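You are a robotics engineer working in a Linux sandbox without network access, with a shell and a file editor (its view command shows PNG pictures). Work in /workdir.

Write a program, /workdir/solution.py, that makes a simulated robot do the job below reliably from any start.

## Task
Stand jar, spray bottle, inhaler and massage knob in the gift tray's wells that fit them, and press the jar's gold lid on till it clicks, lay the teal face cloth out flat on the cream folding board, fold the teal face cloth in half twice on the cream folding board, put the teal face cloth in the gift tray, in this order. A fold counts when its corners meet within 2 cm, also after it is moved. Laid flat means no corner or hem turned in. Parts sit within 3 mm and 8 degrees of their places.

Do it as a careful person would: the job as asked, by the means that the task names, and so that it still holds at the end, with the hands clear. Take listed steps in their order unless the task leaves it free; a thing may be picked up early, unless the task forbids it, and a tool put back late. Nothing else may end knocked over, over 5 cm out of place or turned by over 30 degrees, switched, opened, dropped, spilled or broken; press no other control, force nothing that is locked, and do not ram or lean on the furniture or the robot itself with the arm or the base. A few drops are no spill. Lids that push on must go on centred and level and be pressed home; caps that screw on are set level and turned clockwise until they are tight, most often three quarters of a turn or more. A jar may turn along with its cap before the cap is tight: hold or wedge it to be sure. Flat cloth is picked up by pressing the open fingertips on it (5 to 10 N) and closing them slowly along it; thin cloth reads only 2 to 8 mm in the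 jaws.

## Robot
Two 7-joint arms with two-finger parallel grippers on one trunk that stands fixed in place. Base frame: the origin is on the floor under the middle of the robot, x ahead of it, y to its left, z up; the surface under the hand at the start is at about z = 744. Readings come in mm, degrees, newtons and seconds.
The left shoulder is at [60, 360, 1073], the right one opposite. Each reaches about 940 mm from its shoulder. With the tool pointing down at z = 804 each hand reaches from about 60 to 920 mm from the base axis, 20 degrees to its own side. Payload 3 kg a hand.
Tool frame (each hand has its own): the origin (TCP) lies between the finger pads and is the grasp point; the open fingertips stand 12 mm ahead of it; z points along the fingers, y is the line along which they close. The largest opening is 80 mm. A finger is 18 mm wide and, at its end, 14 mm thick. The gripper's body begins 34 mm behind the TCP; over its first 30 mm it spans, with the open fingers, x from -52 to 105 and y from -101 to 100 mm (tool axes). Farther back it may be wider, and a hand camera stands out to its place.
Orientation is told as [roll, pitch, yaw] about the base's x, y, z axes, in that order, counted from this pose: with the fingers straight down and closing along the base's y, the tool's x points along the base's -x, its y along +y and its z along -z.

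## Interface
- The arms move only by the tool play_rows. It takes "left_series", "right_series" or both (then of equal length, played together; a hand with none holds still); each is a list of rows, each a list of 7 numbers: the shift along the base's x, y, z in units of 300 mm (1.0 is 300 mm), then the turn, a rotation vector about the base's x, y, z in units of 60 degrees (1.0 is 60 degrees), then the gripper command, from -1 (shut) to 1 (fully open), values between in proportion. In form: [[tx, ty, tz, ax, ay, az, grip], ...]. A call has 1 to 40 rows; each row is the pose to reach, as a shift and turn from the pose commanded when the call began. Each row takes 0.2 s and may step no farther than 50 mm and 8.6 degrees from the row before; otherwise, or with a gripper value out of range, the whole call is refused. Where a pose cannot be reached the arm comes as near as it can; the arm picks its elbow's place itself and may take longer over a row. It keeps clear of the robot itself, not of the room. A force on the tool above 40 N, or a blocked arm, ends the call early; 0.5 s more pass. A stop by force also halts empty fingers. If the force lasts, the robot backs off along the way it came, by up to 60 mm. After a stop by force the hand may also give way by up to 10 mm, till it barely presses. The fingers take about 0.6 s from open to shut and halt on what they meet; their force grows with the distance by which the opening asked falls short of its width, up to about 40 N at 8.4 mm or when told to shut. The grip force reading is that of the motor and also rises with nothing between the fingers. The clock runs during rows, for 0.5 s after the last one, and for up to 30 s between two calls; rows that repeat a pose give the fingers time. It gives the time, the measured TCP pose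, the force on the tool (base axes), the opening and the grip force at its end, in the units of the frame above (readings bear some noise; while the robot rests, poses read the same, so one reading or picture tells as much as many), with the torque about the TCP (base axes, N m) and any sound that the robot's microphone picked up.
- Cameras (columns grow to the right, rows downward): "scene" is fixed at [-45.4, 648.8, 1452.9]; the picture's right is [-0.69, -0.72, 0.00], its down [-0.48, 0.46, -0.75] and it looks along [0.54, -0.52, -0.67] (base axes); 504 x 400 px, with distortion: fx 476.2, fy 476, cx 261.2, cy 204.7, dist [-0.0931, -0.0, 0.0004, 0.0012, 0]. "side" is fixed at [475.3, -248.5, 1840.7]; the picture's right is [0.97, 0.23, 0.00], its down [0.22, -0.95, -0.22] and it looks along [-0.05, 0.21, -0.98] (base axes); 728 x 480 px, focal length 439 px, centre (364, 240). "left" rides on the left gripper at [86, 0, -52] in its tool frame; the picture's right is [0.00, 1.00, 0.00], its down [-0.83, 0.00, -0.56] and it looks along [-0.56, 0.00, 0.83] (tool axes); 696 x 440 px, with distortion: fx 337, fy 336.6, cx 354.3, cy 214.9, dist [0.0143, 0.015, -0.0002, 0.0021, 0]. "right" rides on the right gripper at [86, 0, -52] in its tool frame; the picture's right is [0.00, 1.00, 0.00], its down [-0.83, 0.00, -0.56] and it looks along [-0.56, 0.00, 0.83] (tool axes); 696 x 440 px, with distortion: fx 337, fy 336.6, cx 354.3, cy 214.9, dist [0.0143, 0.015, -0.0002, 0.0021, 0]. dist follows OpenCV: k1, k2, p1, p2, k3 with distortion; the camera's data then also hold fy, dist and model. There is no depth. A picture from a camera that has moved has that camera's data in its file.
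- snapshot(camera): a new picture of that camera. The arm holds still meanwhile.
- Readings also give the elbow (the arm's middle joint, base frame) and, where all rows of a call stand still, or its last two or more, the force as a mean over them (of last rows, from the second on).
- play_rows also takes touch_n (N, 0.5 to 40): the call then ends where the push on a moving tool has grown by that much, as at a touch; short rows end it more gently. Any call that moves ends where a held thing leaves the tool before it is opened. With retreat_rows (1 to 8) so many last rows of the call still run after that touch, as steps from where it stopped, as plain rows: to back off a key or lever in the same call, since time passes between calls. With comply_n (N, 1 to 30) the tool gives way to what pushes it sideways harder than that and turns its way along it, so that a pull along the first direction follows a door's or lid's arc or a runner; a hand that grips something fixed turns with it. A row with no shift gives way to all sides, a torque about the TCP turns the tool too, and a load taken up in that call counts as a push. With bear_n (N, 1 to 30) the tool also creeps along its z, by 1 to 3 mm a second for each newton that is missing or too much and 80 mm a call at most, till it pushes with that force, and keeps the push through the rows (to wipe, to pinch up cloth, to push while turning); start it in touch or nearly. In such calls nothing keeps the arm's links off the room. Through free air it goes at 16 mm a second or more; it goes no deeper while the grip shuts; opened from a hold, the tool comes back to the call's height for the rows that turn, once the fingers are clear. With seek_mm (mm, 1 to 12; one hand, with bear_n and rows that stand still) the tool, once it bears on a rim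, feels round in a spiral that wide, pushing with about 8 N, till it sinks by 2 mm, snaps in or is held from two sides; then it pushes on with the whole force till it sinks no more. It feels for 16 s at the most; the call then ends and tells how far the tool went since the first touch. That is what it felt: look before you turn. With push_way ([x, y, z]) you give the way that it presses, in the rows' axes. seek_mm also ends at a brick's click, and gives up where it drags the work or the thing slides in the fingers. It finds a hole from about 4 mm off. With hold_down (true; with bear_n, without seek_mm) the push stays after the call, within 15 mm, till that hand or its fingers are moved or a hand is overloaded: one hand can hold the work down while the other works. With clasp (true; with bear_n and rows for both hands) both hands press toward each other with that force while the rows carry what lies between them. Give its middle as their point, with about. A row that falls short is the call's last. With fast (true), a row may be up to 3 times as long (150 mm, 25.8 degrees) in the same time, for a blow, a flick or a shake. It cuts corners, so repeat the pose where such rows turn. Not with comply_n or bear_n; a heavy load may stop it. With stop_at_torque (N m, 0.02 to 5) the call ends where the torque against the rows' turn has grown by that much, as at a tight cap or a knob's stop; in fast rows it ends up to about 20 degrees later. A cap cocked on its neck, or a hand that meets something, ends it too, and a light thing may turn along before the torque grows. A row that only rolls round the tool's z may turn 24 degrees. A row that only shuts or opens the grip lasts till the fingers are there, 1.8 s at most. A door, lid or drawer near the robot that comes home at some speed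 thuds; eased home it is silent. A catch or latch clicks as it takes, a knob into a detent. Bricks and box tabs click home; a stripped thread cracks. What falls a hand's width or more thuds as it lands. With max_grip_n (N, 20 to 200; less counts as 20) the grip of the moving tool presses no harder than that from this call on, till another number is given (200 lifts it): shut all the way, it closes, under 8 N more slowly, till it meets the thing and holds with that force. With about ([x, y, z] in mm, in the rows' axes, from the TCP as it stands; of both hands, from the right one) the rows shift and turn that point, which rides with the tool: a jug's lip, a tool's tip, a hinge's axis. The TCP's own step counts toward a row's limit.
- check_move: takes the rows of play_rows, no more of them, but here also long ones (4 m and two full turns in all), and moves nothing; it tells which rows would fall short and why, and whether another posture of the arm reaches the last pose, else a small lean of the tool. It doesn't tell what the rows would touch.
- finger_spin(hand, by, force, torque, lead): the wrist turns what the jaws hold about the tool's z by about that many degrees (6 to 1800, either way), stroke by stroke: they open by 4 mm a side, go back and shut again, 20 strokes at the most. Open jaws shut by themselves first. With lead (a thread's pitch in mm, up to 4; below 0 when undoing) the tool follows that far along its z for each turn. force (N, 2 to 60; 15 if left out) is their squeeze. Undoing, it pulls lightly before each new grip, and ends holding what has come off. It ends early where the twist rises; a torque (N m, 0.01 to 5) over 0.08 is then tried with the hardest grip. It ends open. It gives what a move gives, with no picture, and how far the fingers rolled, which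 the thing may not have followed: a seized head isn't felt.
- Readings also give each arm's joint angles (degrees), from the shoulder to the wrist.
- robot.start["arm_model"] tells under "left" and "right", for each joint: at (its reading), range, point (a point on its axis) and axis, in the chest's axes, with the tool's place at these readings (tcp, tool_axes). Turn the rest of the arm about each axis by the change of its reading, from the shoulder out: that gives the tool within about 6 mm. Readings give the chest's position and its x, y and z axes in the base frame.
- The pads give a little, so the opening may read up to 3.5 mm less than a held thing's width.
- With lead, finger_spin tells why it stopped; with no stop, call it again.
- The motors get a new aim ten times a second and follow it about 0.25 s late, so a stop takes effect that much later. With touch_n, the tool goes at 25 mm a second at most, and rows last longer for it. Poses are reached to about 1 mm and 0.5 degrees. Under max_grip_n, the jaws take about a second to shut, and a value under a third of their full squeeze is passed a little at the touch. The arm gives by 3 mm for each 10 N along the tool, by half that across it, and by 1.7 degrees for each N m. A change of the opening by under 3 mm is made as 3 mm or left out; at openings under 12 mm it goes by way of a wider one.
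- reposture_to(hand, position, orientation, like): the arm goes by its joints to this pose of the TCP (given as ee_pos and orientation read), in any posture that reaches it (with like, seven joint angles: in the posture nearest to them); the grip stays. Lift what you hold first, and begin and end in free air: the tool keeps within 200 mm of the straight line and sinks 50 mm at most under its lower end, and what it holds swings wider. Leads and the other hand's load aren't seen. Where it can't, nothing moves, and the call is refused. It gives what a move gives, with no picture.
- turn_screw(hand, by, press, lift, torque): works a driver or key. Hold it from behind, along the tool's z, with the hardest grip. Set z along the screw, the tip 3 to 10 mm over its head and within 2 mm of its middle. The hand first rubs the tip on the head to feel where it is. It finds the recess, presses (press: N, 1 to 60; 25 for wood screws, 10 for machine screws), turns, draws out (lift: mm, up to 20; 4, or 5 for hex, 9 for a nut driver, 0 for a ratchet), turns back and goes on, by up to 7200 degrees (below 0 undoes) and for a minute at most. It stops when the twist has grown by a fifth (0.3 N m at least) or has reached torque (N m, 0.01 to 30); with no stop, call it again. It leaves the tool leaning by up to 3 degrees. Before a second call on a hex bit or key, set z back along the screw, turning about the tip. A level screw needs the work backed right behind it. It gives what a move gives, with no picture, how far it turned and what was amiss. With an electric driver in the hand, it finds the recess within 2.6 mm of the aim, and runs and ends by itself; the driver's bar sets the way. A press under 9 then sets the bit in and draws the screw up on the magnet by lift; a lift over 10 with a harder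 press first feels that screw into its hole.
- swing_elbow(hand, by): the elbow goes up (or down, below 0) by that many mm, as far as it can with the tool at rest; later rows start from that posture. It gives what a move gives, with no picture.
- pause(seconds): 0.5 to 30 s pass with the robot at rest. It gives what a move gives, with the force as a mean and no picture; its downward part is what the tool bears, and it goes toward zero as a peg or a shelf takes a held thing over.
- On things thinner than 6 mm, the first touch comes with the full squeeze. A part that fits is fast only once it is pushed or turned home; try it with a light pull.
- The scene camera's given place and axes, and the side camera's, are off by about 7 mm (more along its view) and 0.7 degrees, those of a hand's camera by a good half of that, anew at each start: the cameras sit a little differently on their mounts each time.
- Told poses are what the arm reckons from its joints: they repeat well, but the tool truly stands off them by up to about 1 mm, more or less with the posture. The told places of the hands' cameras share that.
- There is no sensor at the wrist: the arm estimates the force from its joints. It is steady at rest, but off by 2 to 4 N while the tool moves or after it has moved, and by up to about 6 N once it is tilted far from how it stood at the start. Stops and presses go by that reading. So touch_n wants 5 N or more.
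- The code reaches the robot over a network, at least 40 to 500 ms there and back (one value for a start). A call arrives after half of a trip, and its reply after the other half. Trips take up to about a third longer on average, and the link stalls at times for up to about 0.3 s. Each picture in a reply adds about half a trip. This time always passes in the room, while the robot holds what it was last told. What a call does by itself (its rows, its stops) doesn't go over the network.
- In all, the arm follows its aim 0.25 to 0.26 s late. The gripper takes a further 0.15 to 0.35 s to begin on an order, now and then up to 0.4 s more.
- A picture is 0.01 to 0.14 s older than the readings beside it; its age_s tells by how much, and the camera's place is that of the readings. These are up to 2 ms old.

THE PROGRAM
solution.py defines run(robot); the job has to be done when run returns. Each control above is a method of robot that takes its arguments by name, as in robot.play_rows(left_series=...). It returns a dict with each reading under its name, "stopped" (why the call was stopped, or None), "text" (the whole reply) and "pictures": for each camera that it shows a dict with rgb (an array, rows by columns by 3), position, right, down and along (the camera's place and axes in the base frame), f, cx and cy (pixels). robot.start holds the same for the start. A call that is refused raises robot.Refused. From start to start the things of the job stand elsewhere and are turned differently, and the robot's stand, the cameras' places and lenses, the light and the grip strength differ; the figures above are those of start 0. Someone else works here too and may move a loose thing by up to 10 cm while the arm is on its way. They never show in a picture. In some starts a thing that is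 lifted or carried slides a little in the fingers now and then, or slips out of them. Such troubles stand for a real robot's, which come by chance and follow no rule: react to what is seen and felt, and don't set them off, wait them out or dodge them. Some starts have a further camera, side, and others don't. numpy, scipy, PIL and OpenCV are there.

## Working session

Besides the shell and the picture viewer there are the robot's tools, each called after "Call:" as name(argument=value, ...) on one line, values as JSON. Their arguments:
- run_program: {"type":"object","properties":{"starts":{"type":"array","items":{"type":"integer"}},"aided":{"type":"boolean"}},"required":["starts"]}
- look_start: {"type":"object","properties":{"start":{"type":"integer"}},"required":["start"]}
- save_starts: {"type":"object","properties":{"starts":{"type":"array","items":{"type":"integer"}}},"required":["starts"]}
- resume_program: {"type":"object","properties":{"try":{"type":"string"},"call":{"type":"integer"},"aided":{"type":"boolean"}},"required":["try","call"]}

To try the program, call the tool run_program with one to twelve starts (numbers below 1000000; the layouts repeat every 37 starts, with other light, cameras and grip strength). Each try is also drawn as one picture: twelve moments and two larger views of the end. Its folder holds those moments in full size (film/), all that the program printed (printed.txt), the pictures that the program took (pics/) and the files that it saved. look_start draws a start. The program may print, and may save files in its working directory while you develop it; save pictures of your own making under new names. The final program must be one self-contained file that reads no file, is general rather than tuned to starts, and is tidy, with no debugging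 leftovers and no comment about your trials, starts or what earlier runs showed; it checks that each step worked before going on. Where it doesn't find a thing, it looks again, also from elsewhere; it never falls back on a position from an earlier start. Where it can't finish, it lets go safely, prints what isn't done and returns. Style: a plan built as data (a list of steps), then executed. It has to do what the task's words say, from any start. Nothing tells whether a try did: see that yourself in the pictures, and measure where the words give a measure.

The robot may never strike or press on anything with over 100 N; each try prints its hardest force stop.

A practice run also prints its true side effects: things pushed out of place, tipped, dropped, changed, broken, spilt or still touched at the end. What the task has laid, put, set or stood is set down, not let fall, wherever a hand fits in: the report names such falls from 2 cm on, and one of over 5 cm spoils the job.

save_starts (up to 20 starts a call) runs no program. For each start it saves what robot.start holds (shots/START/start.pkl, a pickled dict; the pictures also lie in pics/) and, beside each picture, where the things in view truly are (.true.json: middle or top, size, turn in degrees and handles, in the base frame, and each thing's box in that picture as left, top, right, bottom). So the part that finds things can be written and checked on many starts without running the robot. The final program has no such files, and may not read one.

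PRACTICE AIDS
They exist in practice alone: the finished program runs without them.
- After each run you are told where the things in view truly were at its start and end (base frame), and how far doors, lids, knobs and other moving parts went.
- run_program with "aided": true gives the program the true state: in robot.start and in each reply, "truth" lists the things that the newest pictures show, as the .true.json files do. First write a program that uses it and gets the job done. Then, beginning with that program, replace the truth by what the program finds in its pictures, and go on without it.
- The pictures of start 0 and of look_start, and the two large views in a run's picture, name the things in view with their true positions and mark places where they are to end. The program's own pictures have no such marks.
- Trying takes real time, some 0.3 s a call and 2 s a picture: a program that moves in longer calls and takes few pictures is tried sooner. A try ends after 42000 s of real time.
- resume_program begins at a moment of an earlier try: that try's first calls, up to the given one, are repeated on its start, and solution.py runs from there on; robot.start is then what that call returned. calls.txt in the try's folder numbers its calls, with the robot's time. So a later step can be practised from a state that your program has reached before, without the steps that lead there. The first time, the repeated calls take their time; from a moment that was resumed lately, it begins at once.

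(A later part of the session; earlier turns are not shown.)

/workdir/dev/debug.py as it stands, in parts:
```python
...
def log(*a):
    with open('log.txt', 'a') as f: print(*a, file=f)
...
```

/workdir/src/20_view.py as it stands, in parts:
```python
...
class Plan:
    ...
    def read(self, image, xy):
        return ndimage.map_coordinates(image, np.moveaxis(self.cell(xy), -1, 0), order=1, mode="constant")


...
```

Call:
run_program(starts=[112,114,118,119,121,122,123,126,127,131,132,133], aided=true)

```text
start 112: the program ran to its end; ended at 666 s after 310 calls; force stops 0; side effects: none; picture: runs/044_start112/film.png
truly, at the start (base frame, mm): brown gift tray middle [689.0, -291.0, 755.0], turned -91.0 degrees; green balm jar middle [891.0, 276.0, 759.0], turned -138.0 degrees; sealed spray bottle middle [798.0, 362.0, 779.0], turned -75.0 degrees; white inhaler stick middle [810.0, 261.0, 773.0], turned 42.0 degrees; wooden massage knob middle [923.0, 364.0, 769.0], turned 65.0 degrees; gold lid middle [751.0, 250.0, 748.0], turned -129.0 degrees; teal face cloth middle [579.0, 388.0, 765.0], its own corners [[666.0, 423.0, 743.0], [584.0, 329.0, 743.0], [652.0, 299.0, 743.0], [576.0, 499.0, 746.0]], 25% lying open; cream folding board top [722.0, 25.0, 744.0], turned -90.0 degrees; gift tray top [656.0, -290.0, 744.0], turned -91.0 degrees; open bottle of rub middle [315.0, 694.0, 771.0], turned 98.0 degrees; open bottle of rub middle [315.0, 636.0, 771.0], turned -43.0 degrees; open bottle of rub middle [375.0, 694.0, 771.0], turned 145.0 degrees; open bottle of rub middle [375.0, 636.0, 771.0], turned 4.0 degrees; open bottle of rub middle [435.0, 694.0, 771.0], turned -168.0 degrees; small blue tray middle [375.0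, 665.0, 747.0], turned -90.0 degrees; open bottle of rub middle [435.0, 636.0, 771.0], turned 51.0 degrees
truly, at the end (base frame, mm): brown gift tray middle [690.0, -289.0, 755.0], turned -91.0 degrees; green balm jar middle [789.0, -221.0, 763.0], turned -179.0 degrees; sealed spray bottle middle [788.0, -273.0, 783.0], turned -87.0 degrees; white inhaler stick middle [787.0, -319.0, 777.0], turned -78.0 degrees; wooden massage knob middle [785.0, -362.0, 773.0], turned -16.0 degrees; gold lid middle [789.0, -221.0, 782.0], turned -90.0 degrees; teal face cloth middle [656.0, -264.0, 757.0], its own corners [[717.0, -192.0, 751.0], [732.0, -193.0, 750.0], [738.0, -198.0, 761.0], [718.0, -196.0, 747.0]], 26% lying open; cream folding board top [722.0, 25.0, 744.0], turned -90.0 degrees; gift tray top [657.0, -289.0, 744.0], turned -91.0 degrees; open bottle of rub middle [315.0, 636.0, 771.0], turned -43.0 degrees; open bottle of rub middle [375.0, 636.0, 771.0], turned 4.0 degrees; open bottle of rub middle [435.0, 636.0, 771.0], turned 51.0 degrees; open bottle of rub middle [315.0, 694.0, 771.0], turned 98.0 degrees; open bottle of rub middle [375.0, 694.0, 771.0], turned 145.0 degrees; small blue tray middle [375.0, 665.0, 747.0], turned -90.0 degrees; open bottle of rub middle [435.0, 694.0, 771.0], turned -168.0 degrees

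start 114: the program ran to its end; ended at 598 s after 287 calls; force stops 0; side effects: none; picture: runs/044_start114/film.png
truly, at the start (base frame, mm): brown gift tray middle [644.0, -245.0, 755.0], turned -75.0 degrees; green balm jar middle [847.0, 499.0, 759.0], turned -37.0 degrees; sealed spray bottle middle [818.0, 312.0, 779.0], turned 72.0 degrees; white inhaler stick middle [700.0, 519.0, 773.0], turned -82.0 degrees; wooden massage knob middle [721.0, 410.0, 769.0], turned -103.0 degrees; gold lid middle [821.0, 424.0, 748.0], turned -75.0 degrees; teal face cloth middle [533.0, 404.0, 767.0], its own corners [[615.0, 449.0, 745.0], [552.0, 344.0, 743.0], [474.0, 334.0, 774.0], [552.0, 525.0, 744.0]], 21% lying open; cream folding board top [672.0, 75.0, 744.0], turned -90.0 degrees; gift tray top [612.0, -253.0, 744.0], turned -75.0 degrees
truly, at the end (base frame, mm): brown gift tray middle [644.0, -245.0, 755.0], turned -75.0 degrees; green balm jar middle [722.0, -152.0, 763.0], turned -108.0 degrees; sealed spray bottle middle [735.0, -204.0, 783.0], turned -29.0 degrees; white inhaler stick middle [745.0, -246.0, 777.0], turned 149.0 degrees; wooden massage knob middle [756.0, -289.0, 773.0], turned 159.0 degrees; gold lid middle [722.0, -152.0, 782.0], turned -136.0 degrees; teal face cloth middle [602.0, -225.0, 757.0], its own corners [[648.0, -143.0, 753.0], [654.0, -141.0, 760.0], [660.0, -149.0, 772.0], [655.0, -141.0, 748.0]], 25% lying open; cream folding board top [672.0, 75.0, 744.0], turned -90.0 degrees; gift tray top [612.0, -253.0, 744.0], turned -75.0 degrees; open bottle of rub middle [325.0, 686.0, 771.0], turned 4.0 degrees; open bottle of rub middle [385.0, 686.0, 771.0], turned 51.0 degrees; open bottle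 of rub middle [265.0, 686.0, 771.0], turned -43.0 degrees; blue spray box middle [525.0, -485.0, 781.0], turned 0.0 degrees; purple roll-on box middle [529.0, -553.0, 781.0], turned 0.0 degrees; open bottle of rub middle [325.0, 744.0, 771.0], turned 145.0 degrees; open bottle of rub middle [385.0, 744.0, 771.0], turned -168.0 degrees

start 118: the program ran to its end; ended at 1051 s after 417 calls; force stops 0; side effects: none; picture: runs/044_start118/film.png
truly, at the start (base frame, mm): brown gift tray middle [650.0, -208.0, 755.0], turned 77.0 degrees; green balm jar middle [658.0, 466.0, 759.0], turned 133.0 degrees; sealed spray bottle middle [760.0, 340.0, 779.0], turned 83.0 degrees; white inhaler stick middle [759.0, 474.0, 773.0], turned 17.0 degrees; wooden massage knob middle [668.0, 548.0, 769.0], turned 27.0 degrees; gold lid middle [659.0, 357.0, 748.0], turned 39.0 degrees; teal face cloth middle [501.0, 465.0, 766.0], its own corners [[580.0, 514.0, 743.0], [509.0, 414.0, 744.0], [477.0, 348.0, 760.0], [530.0, 561.0, 743.0]], 24% lying open; cream folding board top [622.0, 125.0, 744.0], turned -90.0 degrees; gift tray top [682.0, -216.0, 744.0], turned 77.0 degrees; open bottle of rub middle [335.0, 736.0, 771.0], turned 51.0 degrees
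truly, at the end (base frame, mm): brown gift tray middle [651.0, -209.0, 755.0], turned 77.0 degrees; green balm jar middle [539.0, -253.0, 763.0], turned 93.0 degrees; sealed spray bottle middle [552.0, -203.0, 783.0], turned 3.0 degrees; white inhaler stick middle [562.0, -158.0, 777.0], turned -72.0 degrees; wooden massage knob middle [572.0, -115.0, 773.0], turned -53.0 degrees; gold lid middle [539.0, -253.0, 782.0], turned 27.0 degrees; teal face cloth middle [695.0, -193.0, 757.0], its own corners [[787.0, -145.0, 752.0], [777.0, -138.0, 762.0], [780.0, -147.0, 770.0], [784.0, -145.0, 747.0]], 25% lying open; cream folding board top [622.0, 125.0, 744.0], turned -90.0 degrees; gift tray top [683.0, -216.0, 744.0], turned 77.0 degrees; purple roll-on box middle [479.0, -503.0, 781.0], turned 0.0 degrees; blue spray box middle [475.0, -435.0, 781.0], turned 0.0 degrees; yellow balm box middle [475.0, -571.0, 781.0], turned 0.0 degrees; red inhaler box middle [479.0, -639.0, 781.0], turned 0.0 degrees; small blue tray middle [275.0, 765.0, 747.0], turned -90.0 degrees

start 119: the program ran to its end; ended at 569 s after 274 calls; force stops 0; side effects: none; picture: runs/044_start119/film.png
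truly, at the start (base frame, mm): brown gift tray middle [593.0, -208.0, 755.0], turned -99.0 degrees; green balm jar middle [760.0, 520.0, 759.0], turned -20.0 degrees; sealed spray bottle middle [829.0, 387.0, 779.0], turned -159.0 degrees; white inhaler stick middle [730.0, 321.0, 773.0], turned 126.0 degrees; wooden massage knob middle [726.0, 426.0, 769.0], turned -38.0 degrees; gold lid middle [642.0, 457.0, 748.0], turned 147.0 degrees; teal face cloth middle [491.0, 446.0, 761.0], its own corners [[574.0, 502.0, 743.0], [508.0, 376.0, 743.0], [538.0, 322.0, 743.0], [516.0, 551.0, 743.0]], 27% lying open; cream folding board top [622.0, 125.0, 744.0], turned -90.0 degrees; gift tray top [561.0, -203.0, 744.0], turned -99.0 degrees; open bottle of rub middle [335.0, 736.0, 771.0], turned 51.0 degrees
truly, at the end (base frame, mm): brown gift tray middle [594.0, -208.0, 755.0], turned -99.0 degrees; green balm jar middle [701.0, -153.0, 763.0], turned -49.0 degrees; sealed spray bottle middle [694.0, -207.0, 783.0], turned -137.0 degrees; white inhaler stick middle [687.0, -251.0, 777.0], turned 95.0 degrees; wooden massage knob middle [680.0, -293.0, 773.0], turned 164.0 degrees; gold lid middle [701.0, -153.0, 782.0], turned -147.0 degrees; teal face cloth middle [566.0, -177.0, 757.0], its own corners [[649.0, -123.0, 747.0], [646.0, -123.0, 768.0], [647.0, -118.0, 764.0], [647.0, -118.0, 753.0]], 25% lying open; cream folding board top [622.0, 125.0, 744.0], turned -90.0 degrees; gift tray top [562.0, -203.0, 744.0], turned -99.0 degrees; purple roll-on box middle [479.0, -503.0, 781.0], turned 0.0 degrees; blue spray box middle [475.0, -435.0, 781.0], turned 0.0 degrees; yellow balm box middle [475.0, -571.0, 781.0], turned 0.0 degrees; open bottle of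 rub middle [335.0, 736.0, 771.0], turned 51.0 degrees; open bottle of rub middle [275.0, 736.0, 771.0], turned 4.0 degrees; red inhaler box middle [479.0, -639.0, 781.0], turned 0.0 degrees; open bottle of rub middle [215.0, 736.0, 771.0], turned -43.0 degrees

start 121: the program ran to its end; ended at 615 s after 285 calls; force stops 0; side effects: none; picture: runs/044_start121/film.png
truly, at the start (base frame, mm): brown gift tray middle [568.0, -326.0, 755.0], turned -89.0 degrees; green balm jar middle [765.0, 416.0, 759.0], turned -107.0 degrees; sealed spray bottle middle [662.0, 415.0, 779.0], turned -107.0 degrees; white inhaler stick middle [739.0, 490.0, 773.0], turned 119.0 degrees; wooden massage knob middle [667.0, 514.0, 769.0], turned 66.0 degrees; gold lid middle [616.0, 337.0, 748.0], turned -94.0 degrees; teal face cloth middle [483.0, 333.0, 763.0], its own corners [[584.0, 353.0, 743.0], [497.0, 279.0, 743.0], [469.0, 300.0, 794.0], [513.0, 463.0, 744.0]], 26% lying open; cream folding board top [622.0, 25.0, 744.0], turned -90.0 degrees; gift tray top [536.0, -327.0, 744.0], turned -89.0 degrees; open bottle of rub middle [335.0, 636.0, 771.0], turned 51.0 degrees; open bottle of rub middle [275.0, 636.0, 771.0], turned 4.0 degrees; open bottle of rub middle [335.0, 694.0, 771.0], turned -168.0 degrees; open bottle of rub middle [215.0, 636.0, 771.0], turned -43.0 degrees; small blue tray middle [275.0, 665.0, 747.0], turned -90.0 degrees
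truly, at the end (base frame, mm): brown gift tray middle [569.0, -326.0, 755.0], turned -89.0 degrees; green balm jar middle [665.0, -254.0, 763.0], turned -177.0 degrees; sealed spray bottle middle [667.0, -306.0, 783.0], turned -137.0 degrees; white inhaler stick middle [668.0, -351.0, 777.0], turned -31.0 degrees; wooden massage knob middle [668.0, -395.0, 773.0], turned -74.0 degrees; gold lid middle [665.0, -254.0, 782.0], turned -4.0 degrees; teal face cloth middle [531.0, -299.0, 757.0], its own corners [[597.0, -228.0, 752.0], [600.0, -228.0, 757.0], [611.0, -236.0, 772.0], [599.0, -229.0, 747.0]], 26% lying open; cream folding board top [622.0, 25.0, 744.0], turned -90.0 degrees; gift tray top [536.0, -326.0, 744.0], turned -89.0 degrees; open bottle of rub middle [335.0, 636.0, 771.0], turned 51.0 degrees; open bottle of rub middle [275.0, 636.0, 771.0], turned 4.0 degrees; blue spray box middle [475.0, -535.0, 781.0], turned 0.0 degrees; open bottle of rub middle [215.0, 636.0, 771.0], turned -43.0 degrees; purple roll-on box middle [479.0, -603.0, 781.0], turned 0.0 degrees; small blue tray middle [275.0, 665.0, 747.0], turned -90.0 degrees; yellow balm box middle [475.0, -671.0, 781.0], turned 0.0 degrees

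start 122: the program ran to its end; ended at 562 s after 277 calls; force stops 1, the hardest at 40 N; side effects: none; picture: runs/044_start122/film.png
truly, at the start (base frame, mm): brown gift tray middle [695.0, -301.0, 755.0], turned 81.0 degrees; green balm jar middle [820.0, 344.0, 759.0], turned 132.0 degrees; sealed spray bottle middle [818.0, 413.0, 779.0], turned 176.0 degrees; white inhaler stick middle [879.0, 280.0, 773.0], turned 109.0 degrees; wooden massage knob middle [700.0, 302.0, 769.0], turned 8.0 degrees; gold lid middle [908.0, 390.0, 748.0], turned 160.0 degrees; teal face cloth middle [593.0, 395.0, 767.0], its own corners [[674.0, 445.0, 753.0], [611.0, 327.0, 743.0], [529.0, 328.0, 763.0], [632.0, 498.0, 743.0]], 22% lying open; cream folding board top [722.0, 25.0, 744.0], turned -90.0 degrees; gift tray top [727.0, -306.0, 744.0], turned 81.0 degrees; open bottle of rub middle [435.0, 636.0, 771.0], turned 51.0 degrees
truly, at the end (base frame, mm): brown gift tray middle [695.0, -300.0, 755.0], turned 81.0 degrees; green balm jar middle [588.0, -354.0, 763.0], turned 102.0 degrees; sealed spray bottle middle [595.0, -302.0, 783.0], turned 126.0 degrees; white inhaler stick middle [602.0, -257.0, 777.0], turned 33.0 degrees; wooden massage knob middle [610.0, -214.0, 773.0], turned -81.0 degrees; gold lid middle [589.0, -354.0, 783.0], turned 151.0 degrees; teal face cloth middle [741.0, -279.0, 757.0], its own corners [[668.0, -211.0, 773.0], [675.0, -215.0, 747.0], [678.0, -201.0, 751.0], [680.0, -200.0, 757.0]], 25% lying open; cream folding board top [722.0, 25.0, 744.0], turned -90.0 degrees; gift tray top [727.0, -305.0, 744.0], turned 81.0 degrees; open bottle of rub middle [315.0, 636.0, 771.0], turned -43.0 degrees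; open bottle of rub middle [375.0, 636.0, 771.0], turned 4.0 degrees; open bottle of rub middle [435.0, 636.0, 771.0], turned 51.0 degrees; open bottle of rub middle [315.0, 694.0, 771.0], turned 98.0 degrees; open bottle of rub middle [375.0, 694.0, 771.0], turned 145.0 degrees; small blue tray middle [375.0, 665.0, 747.0], turned -90.0 degrees; open bottle of rub middle [435.0, 694.0, 771.0], turned -168.0 degrees

start 123: the program ran to its end; ended at 566 s after 251 calls; force stops 0; side effects: none; picture: runs/044_start123/film.png
truly, at the start (base frame, mm): brown gift tray middle [674.0, -153.0, 755.0], turned 98.0 degrees; green balm jar middle [810.0, 601.0, 759.0], turned 171.0 degrees; sealed spray bottle middle [746.0, 639.0, 779.0], turned 17.0 degrees; white inhaler stick middle [661.0, 605.0, 773.0], turned 46.0 degrees; wooden massage knob middle [764.0, 488.0, 769.0], turned 138.0 degrees; gold lid middle [759.0, 398.0, 748.0], turned -117.0 degrees; teal face cloth middle [554.0, 503.0, 766.0], its own corners [[649.0, 515.0, 753.0], [546.0, 440.0, 743.0], [502.0, 375.0, 757.0], [591.0, 614.0, 747.0]], 23% lying open; cream folding board top [672.0, 175.0, 744.0], turned -90.0 degrees; gift tray top [707.0, -148.0, 744.0], turned 98.0 degrees; open bottle of rub middle [265.0, 786.0, 771.0], turned -43.0 degrees; open bottle of rub middle [265.0, 844.0, 771.0], turned 98.0 degrees; open bottle of rub middle [325.0, 786.0, 771.0], turned 4.0 degrees; open bottle of rub middle [325.0, 844.0, 771.0], turned 145.0 degrees; small blue tray middle [325.0, 815.0, 747.0], turned -90.0 degrees; open bottle of rub middle [385.0, 786.0, 771.0], turned 51.0 degrees; open bottle of rub middle [385.0, 844.0, 771.0], turned -168.0 degrees
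truly, at the end (base frame, mm): brown gift tray middle [675.0, -153.0, 755.0], turned 98.0 degrees; green balm jar middle [588.0, -235.0, 763.0], turned 95.0 degrees; sealed spray bottle middle [581.0, -183.0, 783.0], turned -53.0 degrees; white inhaler stick middle [574.0, -139.0, 777.0], turned -34.0 degrees; wooden massage knob middle [569.0, -95.0, 773.0], turned 88.0 degrees; gold lid middle [588.0, -235.0, 782.0], turned 124.0 degrees; teal face cloth middle [708.0, -120.0, 757.0], its own corners [[775.0, -44.0, 752.0], [765.0, -42.0, 757.0], [773.0, -50.0, 773.0], [771.0, -41.0, 747.0]], 24% lying open; cream folding board top [672.0, 175.0, 744.0], turned -90.0 degrees; gift tray top [708.0, -148.0, 744.0], turned 98.0 degrees; yellow balm box middle [525.0, -521.0, 781.0], turned 0.0 degrees; purple roll-on box middle [529.0, -453.0, 781.0], turned 0.0 degrees; blue spray box middle [525.0, -385.0, 781.0], turned 0.0 degrees; red inhaler box middle [529.0, -589.0, 781.0], turned 0.0 degrees; open bottle of rub middle [325.0, 786.0, 771.0], turned 4.0 degrees; open bottle of rub middle [385.0, 786.0, 771.0], turned 51.0 degrees; open bottle of rub middle [265.0, 786.0, 771.0], turned -43.0 degrees

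start 126: the program ran to its end; ended at 749 s after 340 calls; force stops 1, the hardest at 40 N; side effects: none; picture: runs/044_start126/film.png
truly, at the start (base frame, mm): brown gift tray middle [622.0, -225.0, 755.0], turned 80.0 degrees; green balm jar middle [671.0, 527.0, 759.0], turned 26.0 degrees; sealed spray bottle middle [759.0, 534.0, 779.0], turned 23.0 degrees; white inhaler stick middle [601.0, 448.0, 773.0], turned -37.0 degrees; wooden massage knob middle [772.0, 382.0, 769.0], turned 133.0 degrees; gold lid middle [681.0, 423.0, 748.0], turned 88.0 degrees; teal face cloth middle [450.0, 458.0, 760.0], its own corners [[556.0, 475.0, 748.0], [478.0, 393.0, 743.0], [422.0, 336.0, 746.0], [491.0, 527.0, 771.0]], 31% lying open; cream folding board top [572.0, 125.0, 744.0], turned -90.0 degrees; gift tray top [654.0, -230.0, 744.0], turned 80.0 degrees; open bottle of rub middle [285.0, 736.0, 771.0], turned 51.0 degrees
truly, at the end (base frame, mm): brown gift tray middle [623.0, -226.0, 755.0], turned 81.0 degrees; green balm jar middle [515.0, -279.0, 763.0], turned -14.0 degrees; sealed spray bottle middle [523.0, -226.0, 783.0], turned -47.0 degrees; white inhaler stick middle [531.0, -183.0, 777.0], turned 92.0 degrees; wooden massage knob middle [538.0, -139.0, 773.0], turned 53.0 degrees; gold lid middle [515.0, -279.0, 782.0], turned 23.0 degrees; teal face cloth middle [658.0, -205.0, 757.0], its own corners [[731.0, -145.0, 762.0], [737.0, -147.0, 768.0], [748.0, -156.0, 747.0], [738.0, -149.0, 753.0]], 26% lying open; cream folding board top [572.0, 125.0, 744.0], turned -90.0 degrees; gift tray top [655.0, -231.0, 744.0], turned 81.0 degrees; purple roll-on box middle [429.0, -503.0, 781.0], turned 0.0 degrees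; blue spray box middle [425.0, -435.0, 781.0], turned 0.0 degrees; yellow balm box middle [425.0, -571.0, 781.0], turned 0.0 degrees; red inhaler box middle [429.0, -639.0, 781.0], turned 0.0 degrees

start 127: the program ran to its end; ended at 101 s after 46 calls; force stops 0; side effects: none; picture: runs/044_start127/film.png
truly, at the start (base frame, mm): brown gift tray middle [573.0, 6.0, 755.0], turned -93.0 degrees; green balm jar middle [636.0, 685.0, 759.0], turned 16.0 degrees; sealed spray bottle middle [638.0, 775.0, 779.0], turned -116.0 degrees; white inhaler stick middle [587.0, 623.0, 773.0], turned -24.0 degrees; wooden massage knob middle [483.0, 560.0, 769.0], turned 67.0 degrees; gold lid middle [655.0, 594.0, 748.0], turned 138.0 degrees; teal face cloth middle [374.0, 666.0, 764.0], its own corners [[455.0, 710.0, 743.0], [388.0, 606.0, 743.0], [336.0, 548.0, 754.0], [437.0, 765.0, 743.0]], 24% lying open; cream folding board top [522.0, 325.0, 744.0], turned -90.0 degrees; gift tray top [541.0, 8.0, 744.0], turned -93.0 degrees; blue spray box middle [375.0, -235.0, 781.0], turned 0.0 degrees; purple roll-on box middle [379.0, -303.0, 781.0], turned 0.0 degrees
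truly, at the end (base frame, mm): brown gift tray middle [573.0, 5.0, 755.0], turned -93.0 degrees; green balm jar middle [674.0, 69.0, 763.0], turned -22.0 degrees; sealed spray bottle middle [731.0, 649.0, 755.0], turned 17.0 degrees; white inhaler stick middle [587.0, 623.0, 773.0], turned -24.0 degrees; wooden massage knob middle [483.0, 560.0, 769.0], turned 67.0 degrees; gold lid middle [654.0, 581.0, 748.0], turned 134.0 degrees; teal face cloth middle [374.0, 666.0, 764.0], its own corners [[455.0, 710.0, 743.0], [388.0, 606.0, 743.0], [336.0, 548.0, 754.0], [437.0, 765.0, 743.0]], 24% lying open; cream folding board top [522.0, 325.0, 744.0], turned -90.0 degrees; gift tray top [541.0, 7.0, 744.0], turned -93.0 degrees; red inhaler box middle [379.0, -439.0, 781.0], turned 0.0 degrees; yellow balm box middle [375.0, -371.0, 781.0], turned 0.0 degrees; purple roll-on box middle [379.0, -303.0, 781.0], turned 0.0 degrees; small brown order carton left bottom flap middle [323.0, -590.0, 748.0], turned to 0.0 degrees (shut 90.0, open 0.0); small brown order carton left wall middle [410.0, -590.0, 748.0], turned to 2.0 degrees (shut 90.0, open 0.0); small brown order carton front bottom flap middle [319.0, -615.0, 742.0], turned to 0.0 degrees (shut 90.0, open 0.0); small brown order carton middle [410.0, -615.0, 742.0], turned -90.0 degrees
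truly, parts that move: small brown order carton left bottom flap turns from 90 (shut) to 0 (open) degrees: 0 at the start, 0 to 0 on the way, 0 at the end; small brown order carton left wall turns from 90 (shut) to 0 (open) degrees: 2 at the start, 2 to 2 on the way, 2 at the end; small brown order carton left top flap turns from 90 (shut) to 0 (open) degrees: 0 at the start, 0 to 0 on the way, 0 at the end; small brown order carton front bottom flap turns from 90 (shut) to 0 (open) degrees: 0 at the start, 0 to 0 on the way, 0 at the end
Could not stand the spray bottle in its well: no hand finds room to move the spray bottle
Could not stand the spray bottle in its well: no hand finds room to move the spray bottle
Could not stand the spray bottle in its well: no hand finds room to move the spray bottle
Could not stand the spray bottle in its well: no hand finds room to move the spray bottle
Could not stand the spray bottle in its well: no hand finds room to move the spray bottle
Could not stand the spray bottle in its well: no hand finds room to move the spray bottle
Could not stand the spray bottle in its well: no hand finds room to move the spray bottle
Could not stand the spray bottle in its well: no hand finds room to move the spray bottle
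Could not stand the spray bottle in its well: no hand finds room to move the spray bottle
Could not stand the spray bottle in its well: no hand finds room to move the spray bottle
Could not stand the spray bottle in its well: no hand finds room to move the spray bottle
Could not stand the spray bottle in its well: no hand finds room to move the spray bottle
Could not stand the spray bottle in its well: no hand finds room to move the spray bottle
Could not stand the spray bottle in its well: no hand finds room to move the spray bottle
Could not stand the spray bottle in its well: no hand finds room to move the spray bottle
Not done: stand the spray bottle in its well; stand the inhaler in its well; stand the massage knob in its well; set the gold lid on the jar; press the lid till it clicks; check the things in the tray; lay the face cloth out flat on the board; fold the face cloth in half; fold it in half again; put it in the gift tray; even out its edges against the tray's wall; check the things in the tray once more

start 131: the program ran to its end; ended at 755 s after 381 calls; force stops 2, the hardest at 40 N; side effects: none; picture: runs/044_start131/film.png
truly, at the start (base frame, mm): brown gift tray middle [564.0, -310.0, 755.0], turned -93.0 degrees; green balm jar middle [614.0, 470.0, 759.0], turned 28.0 degrees; sealed spray bottle middle [583.0, 273.0, 779.0], turned -94.0 degrees; white inhaler stick middle [715.0, 318.0, 773.0], turned 95.0 degrees; wooden massage knob middle [751.0, 408.0, 769.0], turned -111.0 degrees; gold lid middle [645.0, 283.0, 748.0], turned 31.0 degrees; teal face cloth middle [480.0, 390.0, 759.0], its own corners [[589.0, 419.0, 754.0], [518.0, 335.0, 743.0], [451.0, 248.0, 747.0], [415.0, 522.0, 743.0]],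 36% lying open; cream folding board top [622.0, 25.0, 744.0], turned -90.0 degrees; gift tray top [531.0, -309.0, 744.0], turned -93.0 degrees
truly, at the end (base frame, mm): brown gift tray middle [558.0, -301.0, 755.0], turned -97.0 degrees; green balm jar middle [665.0, -243.0, 763.0], turned -46.0 degrees; sealed spray bottle middle [658.0, -295.0, 783.0], turned -85.0 degrees; white inhaler stick middle [653.0, -341.0, 777.0], turned 72.0 degrees; wooden massage knob middle [602.0, -376.0, 768.0], turned 85.0 degrees; gold lid middle [645.0, 283.0, 748.0], turned 31.0 degrees; teal face cloth middle [480.0, 390.0, 759.0], its own corners [[589.0, 419.0, 754.0], [518.0, 335.0, 743.0], [451.0, 248.0, 747.0], [415.0, 522.0, 743.0]], 36% lying open; cream folding board top [622.0, 25.0, 744.0], turned -90.0 degrees; gift tray top [526.0, -297.0, 744.0], turned -97.0 degrees; open bottle of rub middle [335.0, 636.0, 771.0], turned 51.0 degrees; open bottle of rub middle [275.0, 636.0, 771.0], turned 4.0 degrees; blue spray box middle [475.0, -535.0, 781.0], turned 0.0 degrees; open bottle of rub middle [335.0, 694.0, 771.0], turned -168.0 degrees; open bottle of rub middle [215.0, 636.0, 771.0], turned -43.0 degrees; open bottle of rub middle [275.0, 694.0, 771.0], turned 145.0 degrees; purple roll-on box middle [479.0, -603.0, 781.0], turned 0.0 degrees
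Could not stand the massage knob in its well: no hand finds room to move the massage knob
Could not stand the massage knob in its well: no hand finds room to move the massage knob
Could not stand the massage knob in its well: no hand finds room to move the massage knob
Could not stand the massage knob in its well: no hand finds room to move the massage knob
Could not stand the massage knob in its well: no hand finds room to move the massage knob
Could not stand the massage knob in its well: no hand finds room to move the massage knob
Could not stand the massage knob in its well: no hand finds room to move the massage knob
Could not stand the massage knob in its well: no hand finds room to move the massage knob
Could not stand the massage knob in its well: no hand finds room to move the massage knob
Could not stand the massage knob in its well: no hand finds room to move the massage knob
Could not stand the massage knob in its well: no hand finds room to move the massage knob
Could not stand the massage knob in its well: no hand finds room to move the massage knob
Could not stand the massage knob in its well: no hand finds room to move the massage knob
Could not stand the massage knob in its well: no hand finds room to move the massage knob
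Could not stand the massage knob in its well: no hand finds room to move the massage knob
Not done: stand the massage knob in its well; set the gold lid on the jar; press the lid till it clicks; check the things in the tray; lay the face cloth out flat on the board; fold the face cloth in half; fold it in half again; put it in the gift tray; even out its edges against the tray's wall; check the things in the tray once more

start 132: the program ran to its end; ended at 659 s after 278 calls; force stops 1, the hardest at 40 N; side effects: none; picture: runs/044_start132/film.png
truly, at the start (base frame, mm): brown gift tray middle [566.0, -107.0, 755.0], turned -98.0 degrees; green balm jar middle [558.0, 520.0, 759.0], turned 70.0 degrees; sealed spray bottle middle [683.0, 507.0, 779.0], turned 165.0 degrees; white inhaler stick middle [541.0, 456.0, 773.0], turned -137.0 degrees; wooden massage knob middle [692.0, 438.0, 769.0], turned 110.0 degrees; gold lid middle [639.0, 656.0, 748.0], turned -175.0 degrees; teal face cloth middle [427.0, 588.0, 763.0], its own corners [[535.0, 597.0, 743.0], [437.0, 525.0, 743.0], [397.0, 480.0, 756.0], [488.0, 672.0, 743.0]], 27% lying open; cream folding board top [522.0, 225.0, 744.0], turned -90.0 degrees; gift tray top [534.0, -102.0, 744.0], turned -98.0 degrees
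truly, at the end (base frame, mm): brown gift tray middle [567.0, -107.0, 755.0], turned -98.0 degrees; green balm jar middle [674.0, -51.0, 763.0], turned 30.0 degrees; sealed spray bottle middle [665.0, -105.0, 783.0], turned -175.0 degrees; white inhaler stick middle [660.0, -149.0, 777.0], turned -107.0 degrees; wooden massage knob middle [654.0, -192.0, 773.0], turned 40.0 degrees; gold lid middle [674.0, -51.0, 782.0], turned -175.0 degrees; teal face cloth middle [539.0, -77.0, 756.0], its own corners [[619.0, -16.0, 753.0], [614.0, -15.0, 761.0], [623.0, -25.0, 770.0], [623.0, -19.0, 747.0]], 26% lying open; cream folding board top [522.0, 225.0, 744.0], turned -90.0 degrees; gift tray top [535.0, -103.0, 744.0], turned -98.0 degrees; yellow balm box middle [375.0, -471.0, 781.0], turned 0.0 degrees; red inhaler box middle [379.0, -539.0, 781.0], turned 0.0 degrees; purple roll-on box middle [379.0, -403.0, 781.0], turned 0.0 degrees; blue spray box middle [375.0, -335.0, 781.0], turned 0.0 degrees; small brown order carton left bottom flap middle [323.0, -690.0, 748.0], turned to 0.0 degrees (shut 90.0, open 0.0); carton leaflet middle [644.0, -485.0, 873.0], turned -90.0 degrees; small brown order carton left wall middle [410.0, -690.0, 748.0], turned to 2.0 degrees (shut 90.0, open 0.0)
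truly, parts that move: small brown order carton left bottom flap turns from 90 (shut) to 0 (open) degrees: 0 at the start, 0 to 0 on the way, 0 at the end; small brown order carton left wall turns from 90 (shut) to 0 (open) degrees: 2 at the start, 2 to 2 on the way, 2 at the end

start 133: the program ran to its end; ended at 640 s after 315 calls; force stops 0; side effects: none; picture: runs/044_start133/film.png
truly, at the start (base frame, mm): brown gift tray middle [712.0, -238.0, 755.0], turned -87.0 degrees; green balm jar middle [859.0, 283.0, 759.0], turned 44.0 degrees; sealed spray bottle middle [784.0, 277.0, 779.0], turned -133.0 degrees; white inhaler stick middle [780.0, 424.0, 773.0], turned 170.0 degrees; wooden massage knob middle [838.0, 494.0, 769.0], turned -148.0 degrees; gold lid middle [816.0, 359.0, 748.0], turned -159.0 degrees; teal face cloth middle [543.0, 451.0, 762.0], its own corners [[644.0, 469.0, 743.0], [559.0, 391.0, 743.0], [548.0, 336.0, 753.0], [572.0, 593.0, 750.0]], 26% lying open; cream folding board top [672.0, 75.0, 744.0], turned -90.0 degrees; gift tray top [680.0, -239.0, 744.0], turned -87.0 degrees
truly, at the end (base frame, mm): brown gift tray middle [713.0, -237.0, 755.0], turned -87.0 degrees; green balm jar middle [807.0, -162.0, 763.0], turned -7.0 degrees; sealed spray bottle middle [810.0, -215.0, 783.0], turned 137.0 degrees; white inhaler stick middle [812.0, -260.0, 777.0], turned 142.0 degrees; wooden massage knob middle [814.0, -303.0, 773.0], turned 103.0 degrees; gold lid middle [807.0, -162.0, 782.0], turned 91.0 degrees; teal face cloth middle [672.0, -209.0, 757.0], its own corners [[733.0, -138.0, 762.0], [732.0, -141.0, 778.0], [745.0, -138.0, 747.0], [735.0, -138.0, 755.0]], 25% lying open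; cream folding board top [672.0, 75.0, 744.0], turned -90.0 degrees; gift tray top [681.0, -238.0, 744.0], turned -87.0 degrees; open bottle of rub middle [325.0, 686.0, 771.0], turned 4.0 degrees; open bottle of rub middle [385.0, 686.0, 771.0], turned 51.0 degrees; open bottle of rub middle [265.0, 686.0, 771.0], turned -43.0 degrees; blue spray box middle [525.0, -485.0, 781.0], turned 0.0 degrees; purple roll-on box middle [529.0, -553.0, 781.0], turned 0.0 degrees; open bottle of rub middle [325.0, 744.0, 771.0], turned 145.0 degrees; open bottle of rub middle [385.0, 744.0, 771.0], turned -168.0 degrees
```

```bash
cd /workdir; cat > tools/even.py <<'EOF'
import re,glob,sys,itertools,numpy as np
def sp(c): return max(np.linalg.norm(a[:2]-b[:2]) for a,b in itertools.combinations(c,2))
for pat in sys.argv[1:]:
  for f in sorted(glob.glob(f'/workdir/runs/{pat}*/log.txt')):
    L=open(f).read().split('\n'); c=None; hist=[]; out=[]
    for l in L:
        m=re.match(r'#(\d+) look \w+ \((\[\[.*?\]\])',l)
        if m: c=np.array(eval(m[2])); n=m[1]
        if l.startswith('tips') and c is not None: hist.append((n,c))
        if l.startswith('< fold_once'): out.append('f1'+('' if 'True' in l else '✗'))
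        if l.startswith('< fold_again'): out.append(f'f2({sp(c):.0f})'+('' if 'True' in l else '✗'))
        if l.startswith('< stow'): out.append(f'st({sp(c):.0f})'+('' if 'True' in l else '✗'))
        if l.startswith('EVEN'): out.append(f'{l[5:]} #{hist[-2][0]},{hist[-1][0]}')
        if l.startswith('< even_out'): out.append(f'T{sp(c):.1f} z{c[:,2].max()-744:.0f}'+('' if 'True' in l else '✗')+'\n     ')
    print(f.split('/')[3][:3]+'.'+f.split('start')[1].split('/')[0],' '.join(out).rstrip())
EOF
python3 tools/even.py 044; cat scratch/t85.py | head -30
```

```text
044.112 f1 f2(14) st(24) 2 [38.4 28.7 34.3] 25.0 M 10 u 4.9 v 9.3 #295,307 T21.8 z17
044.114 f1 f2(14) st(23) -3 [41.5 20.  20.8] 23.0 M 22 u 8.2 v 8.9 #272,284 T13.4 z28
044.118 f1 f2(12) st(29) 9 [46.1 15.6 38. ] 12.0 M 31 u 17.8 v 8.3 #263,275 T14.9 z34✗
      f1 f2(13) st(12) 11 [35.5 26.3 31.5] 26.0 M 9 u 7.3 v 11.9 #402,414 T12.2 z26
044.119 f1 f2(8) st(8) 1 [39.8 30.6 33.9] 28.0 M 10 u 6.5 v 11.3 #259,271 T5.4 z24
044.121 f1 f2(15) st(19) 6 [34.6 20.  31.3] 22.0 M 15 u 7.8 v 10.3 #270,282 T16.1 z28
044.122 f1 f2(12) st(26) -1 [41.9 39.1 25.2] 26.0 M 17 u 11.0 v 9.2 #254,269 T16.3 z29
044.123 f1 f2(14) st(17) 10 [41.7 27.6 39.1] 26.0 M 17 u 8.7 v 14.7 #236,248 T11.3 z29
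044.126 f1 f2(9) st(21) -1 [37.5 23.8 27.9] 25.0 M 14 u 9.4 v 10.3 #325,337 T20.2 z24
044.127 
044.131 
044.132 f1 f2(9) st(16) 2 [38.3 25.9 34.4] 26.0 M 13 u 7.6 v 14.0 #261,273 T13.5 z26
044.133 f1 f2(18) st(14) -1 [39.1 19.9 22.2] 20.0 M 19 u 14.7 v 9.0 #300,312 T13.3 z34
import sys; sys.path.insert(0,'/workdir/tools')
from off import *
ims=[];labs=[]
for a in sys.argv[2:]:
    r,n=a.split(':'); d=glob.glob(f'/workdir/runs/{r[:3]}_start{r[4:]}')[0]; v,rec=load(d,int(n)); im=cv2.imread(v.f)
    c=np.array([t for t in rec['truth'] if t['name']=='teal face cloth'][0]['own_corners']); c=c[np.argsort(c[:,2])]
    px=v.project(c); px=px[0] if isinstance(px,tuple) else px
    m=px.mean(0).astype(int); H=130; im=cv2.copyMakeBorder(im,200,200,200,200,0); 
    mid=v.project(np.array([t for t in rec['truth'] if t['name']=='teal face cloth'][0]['centre'])[None]); mid=(mid[0] if isinstance(mid,tuple) else mid)[0]
    m=(0.6*px.mean(0)+0.4*mid).astype(int)
    im=im[200+m[1]-H:200+m[1]+H,200+m[0]-H:200+m[0]+H]; im=cv2.resize(im,None,fx=1.6,fy=1.6,interpolation=cv2.INTER_CUBIC)
    for k,p in enumerate(px): cv2.circle(im,tuple(((p-m+H)*1.6).astype(int).tolist()),2,[(0,0,255),(0,160,255),(255,0,255),(255,255,255)][k],-1)
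    cv2.putText(im,a,(5,20),0,0.6,(0,0,255),2); ims.append(im)
C=int(sys.argv[1]); ims+=[ims[0]*0]*(-len(ims)%C)
cv2.imwrite('/workdir/scratch/m.png',np.vstack([np.hstack(ims[i:i+C]) for i in range(0,len(ims),C)]))
```

```bash
cd /workdir; python3 scratch/t85.py 3 044.112:295 044.126:325 044.121:270 044.112:307 044.126:337 044.121:282; for s in 112 126; do grep -n 'look\|^> fold\|^> stow\|^tips' runs/044_start$s/log.txt | tail -22 | grep -v "look [a-z]*$" | cut -c1-170 | awk '!s[substr($0,index($0,"("))]++'; done
```

```text
471:tips 93.89979674150607 [836.6 -87.8] [840.3 -90.2] [ 832.5 -100.3]
472:close look 13.1
480:#258 look left ([[840.0, 209.0, 760.0], [839.0, -86.0, 762.0], [836.0, -100.0, 748.0], [844.0, 197.0, 750.0]], 0.52, 763.0)
481:tips 92.50344675884435 [834.7 207.7] [842.1 207.4] [839.4 208.6]
482:close look 7.5
485:> fold_again
506:#271 look left ([[841.0, 192.0, 752.0], [854.0, 190.0, 755.0], [854.0, 187.0, 767.0], [844.0, 181.0, 748.0]], 0.27, 778.0)
515:tips 89.79992361046288 [852.6 184.8] [854.6 189.4] [858.8 188.5]
516:close look 7.2
519:> stow
548:#289 look right ([[719.0, -222.0, 753.0], [734.0, -224.0, 751.0], [740.0, -233.0, 761.0], [719.0, -229.0, 748.0]], 0.27, 776.0)
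565:tips 66.98508185251 [ 737.7 -233.7] [ 736.4 -223.9] [ 741.5 -229.9]
580:#304 look left ([[717.0, -192.0, 751.0], [732.0, -193.0, 750.0], [738.0, -198.0, 761.0], [718.0, -196.0, 747.0]], 0.26, 775.0)
587:tips 72.38074668891181 [ 736.6 -198.3] [ 735.3 -193.3] [ 740.2 -194.3]
533:tips 92.32114964970485 [705.9   5.1] [706.3  -0.9] [705.9  -7.8]
534:close look 12.9
542:#290 look left ([[703.0, 2.0, 765.0], [706.0, -8.0, 748.0], [701.0, 290.0, 747.0], [693.0, 295.0, 762.0]], 0.51, 765.0)
543:tips 98.4380901270685 [694.3 288.9] [696.7 294.6] [694.6 294.1]
544:close look 6.1
547:> fold_again
566:#301 look left ([[698.0, 288.0, 763.0], [702.0, 280.0, 769.0], [704.0, 282.0, 747.0], [699.0, 287.0, 755.0]], 0.27, 785.0)
575:tips 89.44263980633923 [704.4 273.3] [701.9 287.2] [705. 283.]
576:close look 14.1
579:> stow
608:#319 look right ([[727.0, -168.0, 761.0], [730.0, -176.0, 770.0], [742.0, -183.0, 747.0], [732.0, -176.0, 754.0]], 0.26, 786.0)
625:tips 92.36024174965613 [ 735.7 -182.6] [ 733.  -168.3] [ 738.6 -173.2]
640:#334 look left ([[731.0, -145.0, 762.0], [737.0, -147.0, 768.0], [748.0, -156.0, 747.0], [738.0, -149.0, 753.0]], 0.26, 783.0)
647:tips 99.17312313531986 [ 742.1 -152.1] [ 747.  -147.1] [ 744.4 -143. ]
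```

View /workdir/scratch/m.png

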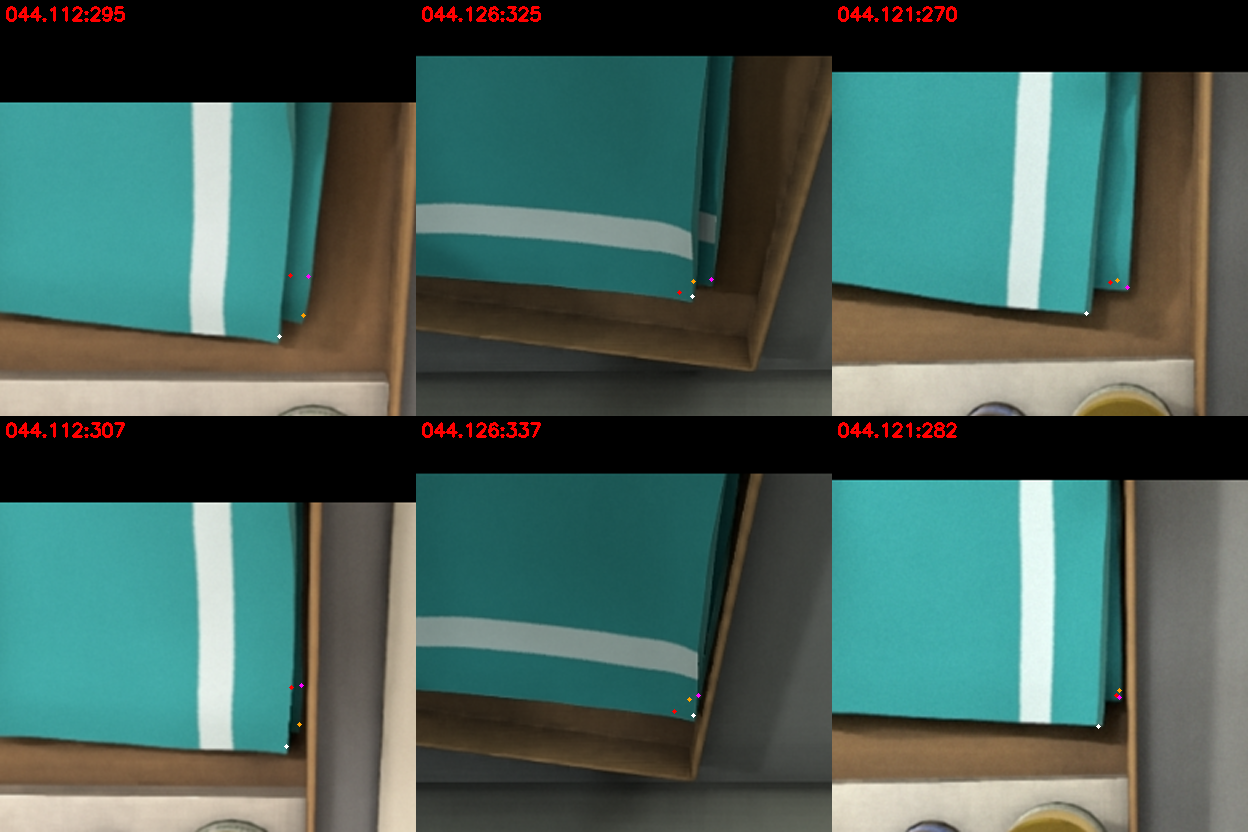

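```bash
cd /workdir; cat tools/off.py; grep -n "def viewpoint" -A24 src/50_room.py; grep -n "^class Plan" -A28 src/20_view.py
```

```text
import sys,json,glob,os,time,re,pickle
sys.path.insert(0,'/workdir/tools')
from mont import mont
import numpy as np, cv2
np.set_printoptions(precision=2,suppress=True,linewidth=200)
import types,builtins
builtins.log=lambda *a:None
sol=types.ModuleType('sol'); sys.modules['sol']=sol
for f in sorted(glob.glob('/workdir/src/*.py')):
    exec(compile(open(f).read(),f,'exec'),sol.__dict__)
globals().update({k:v for k,v in sol.__dict__.items() if not k.startswith('__')})
def pic(f):
    d=json.load(open(f[:-4]+'.json')); d['rgb']=cv2.cvtColor(cv2.imread(f),cv2.COLOR_BGR2RGB); return d
def run8(d):
    m=json.load(open(d+'/meta.json')); fs=[f for f in sorted(glob.glob(d+'/pics/*.png')) if not os.path.basename(f).startswith('000')]
    out=[]
    for f,(c,tag,p,R) in zip(fs,m['tags']):
        v=View(pic(f),Pose(np.array(p),np.array(R)),80); v.f=f
        out.append((c,tag,v))
    return out,m['T']
def bgr(i): return cv2.cvtColor(i,cv2.COLOR_RGB2BGR)
def cal8(d):
    vs,T=run8(d)
    b=find_board([v for c,tag,v in vs if tag=='survey'])
    Bs={}
    for h in HANDS:
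        cam=Camera([v for c,tag,v in vs if c==h and tag in('survey','cal')],b); assert cam.fits
        Bs[h]=cam.board
        for c,tag,v in vs:
            if c==h: cam.adopt(v)
    return vs,T,Bs
NAMES=dict(zip(['green balm jar','sealed spray bottle','white inhaler stick','wooden massage knob','gold lid'],THINGS))
def truth(n):
    T={}
    for f in glob.glob(f'/workdir/shots/{n}/**/*.true.json',recursive=True):
        d=json.load(open(f)); d=d if isinstance(d,list) else d.get('things',d)
        for t in d: T[t['name']]=t
    return T
def room_of(n):
    T=truth(n); B=np.array(T['cream folding board']['top'][:2]); r=Room(B); t=T['brown gift tray']; r.tray=Tray(np.array(t['centre'][:2]),t['yaw'])
    for k,th in NAMES.items(): r.stances[th]=upright([*T[k]['centre'][:2],740])
    return r
def looks(d):
    """{debug call number: (View, record)} of a run."""
    ps=sorted(glob.glob(d+'/v*.pkl'),key=lambda f:int(os.path.basename(f)[1:-4])); fs=sorted([f for f in glob.glob(d+'/pics/*.png') if not os.path.basename(f).startswith('000') and ('left' in f[-9:] or 'right' in f[-10:])],key=lambda f:int(os.path.basename(f).split('_')[0]))
    import re
    ns=[int(n) for n in re.findall(r'^#(\d+) look',open(d+'/log.txt').read(),re.M)]
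    if len(ns)>len(ps) and len(ns)<=len(fs): return {n:(f'{d}/v{n:03d}.pkl',f) for n,f in zip(ns,fs)}
    return {int(os.path.basename(p)[1:-4]):(p,f) for p,f in zip(ps,fs[len(fs)-len(ps):])}
def load(d,n):
    p,f=looks(d)[n]; r=pickle.load(open(p,'rb'))
    v=View(pic(f),Pose(*r['pose']),r['opening']); v.f=f
    cams=r['cams'] if r['hand'] in r['cams'] else pickle.load(open(list(looks(d).values())[-1][0],'rb'))['cams']
    c=Camera.__new__(Camera); c.__dict__.update(cams[r['hand']]); c.adopt(v)
    return v,r
257:    def viewpoint(self, hand, target, height, yaw=0.0, aslant=0.0):
258-        """A pose from which the hand's camera, that high above it, sees the target well, from straight above or aslant."""
259-        options = []
260-        for pitch, aside, swing in itertools.product((22, 12, 2, -8, -18), (0, 8, 16), (0, 0.5, 1)):
261-            toward, slant = yaw + swing * (bearing(hand, target) - yaw), CAMERA_TILT - pitch - 7 + aside
262-            R = tool(toward, pitch)
263-            camera = at_height(target[:2] - height * math.tan(math.radians(slant)) * direction(toward), target[2] + height)
264-            pose = Pose(camera - R @ CAMERA_SPOT, R)
265-            if reach_left(hand, pose) > 5 and (pose.p + hand_points(80) @ R.T)[:, 0].max() < self.wall - 20:
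266-                options.append((abs(slant - aslant) + 2 * aside + 0.2 * abs(toward - yaw), pose))
267-        return min(options, key=first, default=(0, None))[1]
104:class Plan:
105-    """A view redrawn from above at one height: rows run along x, columns along y."""
106-
107-    def __init__(self, view, low, high, z, step=1.0):
108-        self.low, self.step = np.array(low, float), step
109-        self.grid = np.stack(np.meshgrid(np.arange(low[0], high[0], step), np.arange(low[1], high[1], step),
110-                                         indexing="ij"), -1)
111-        self.colour, self.seen = view.sample(at_height(self.grid, z))
112-
113-    def cell(self, xy):
114-        return (np.asarray(xy, float) - self.low) / self.step
115-
116-    def place(self, cell):
117-        return self.low + np.asarray(cell, float) * self.step
118-
119-    def read(self, image, xy):
120-        return ndimage.map_coordinates(image, np.moveaxis(self.cell(xy), -1, 0), order=1, mode="constant")
121-
122-
123-def find_edges(view, points, outward, reach, least):
124-    """From each point look along `outward` for the steepest fall in brightness.
125-
126-    Returns the pixels of these edges and which of the points have a clear one.
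127-    """
128-    offsets = np.linspace(-reach, reach, 49)
129-    values, seen = view.sample(points[:, None] + outward[:, None] * offsets[:, None], view.rgb.astype(np.float32))
130-    level = values.mean(-1)
131-    fall = -ndimage.gaussian_filter1d(level, 1.5, axis=1, order=1, mode="nearest")
132-    fall[~ndimage.minimum_filter1d(seen, 11, axis=1)] = 0
```

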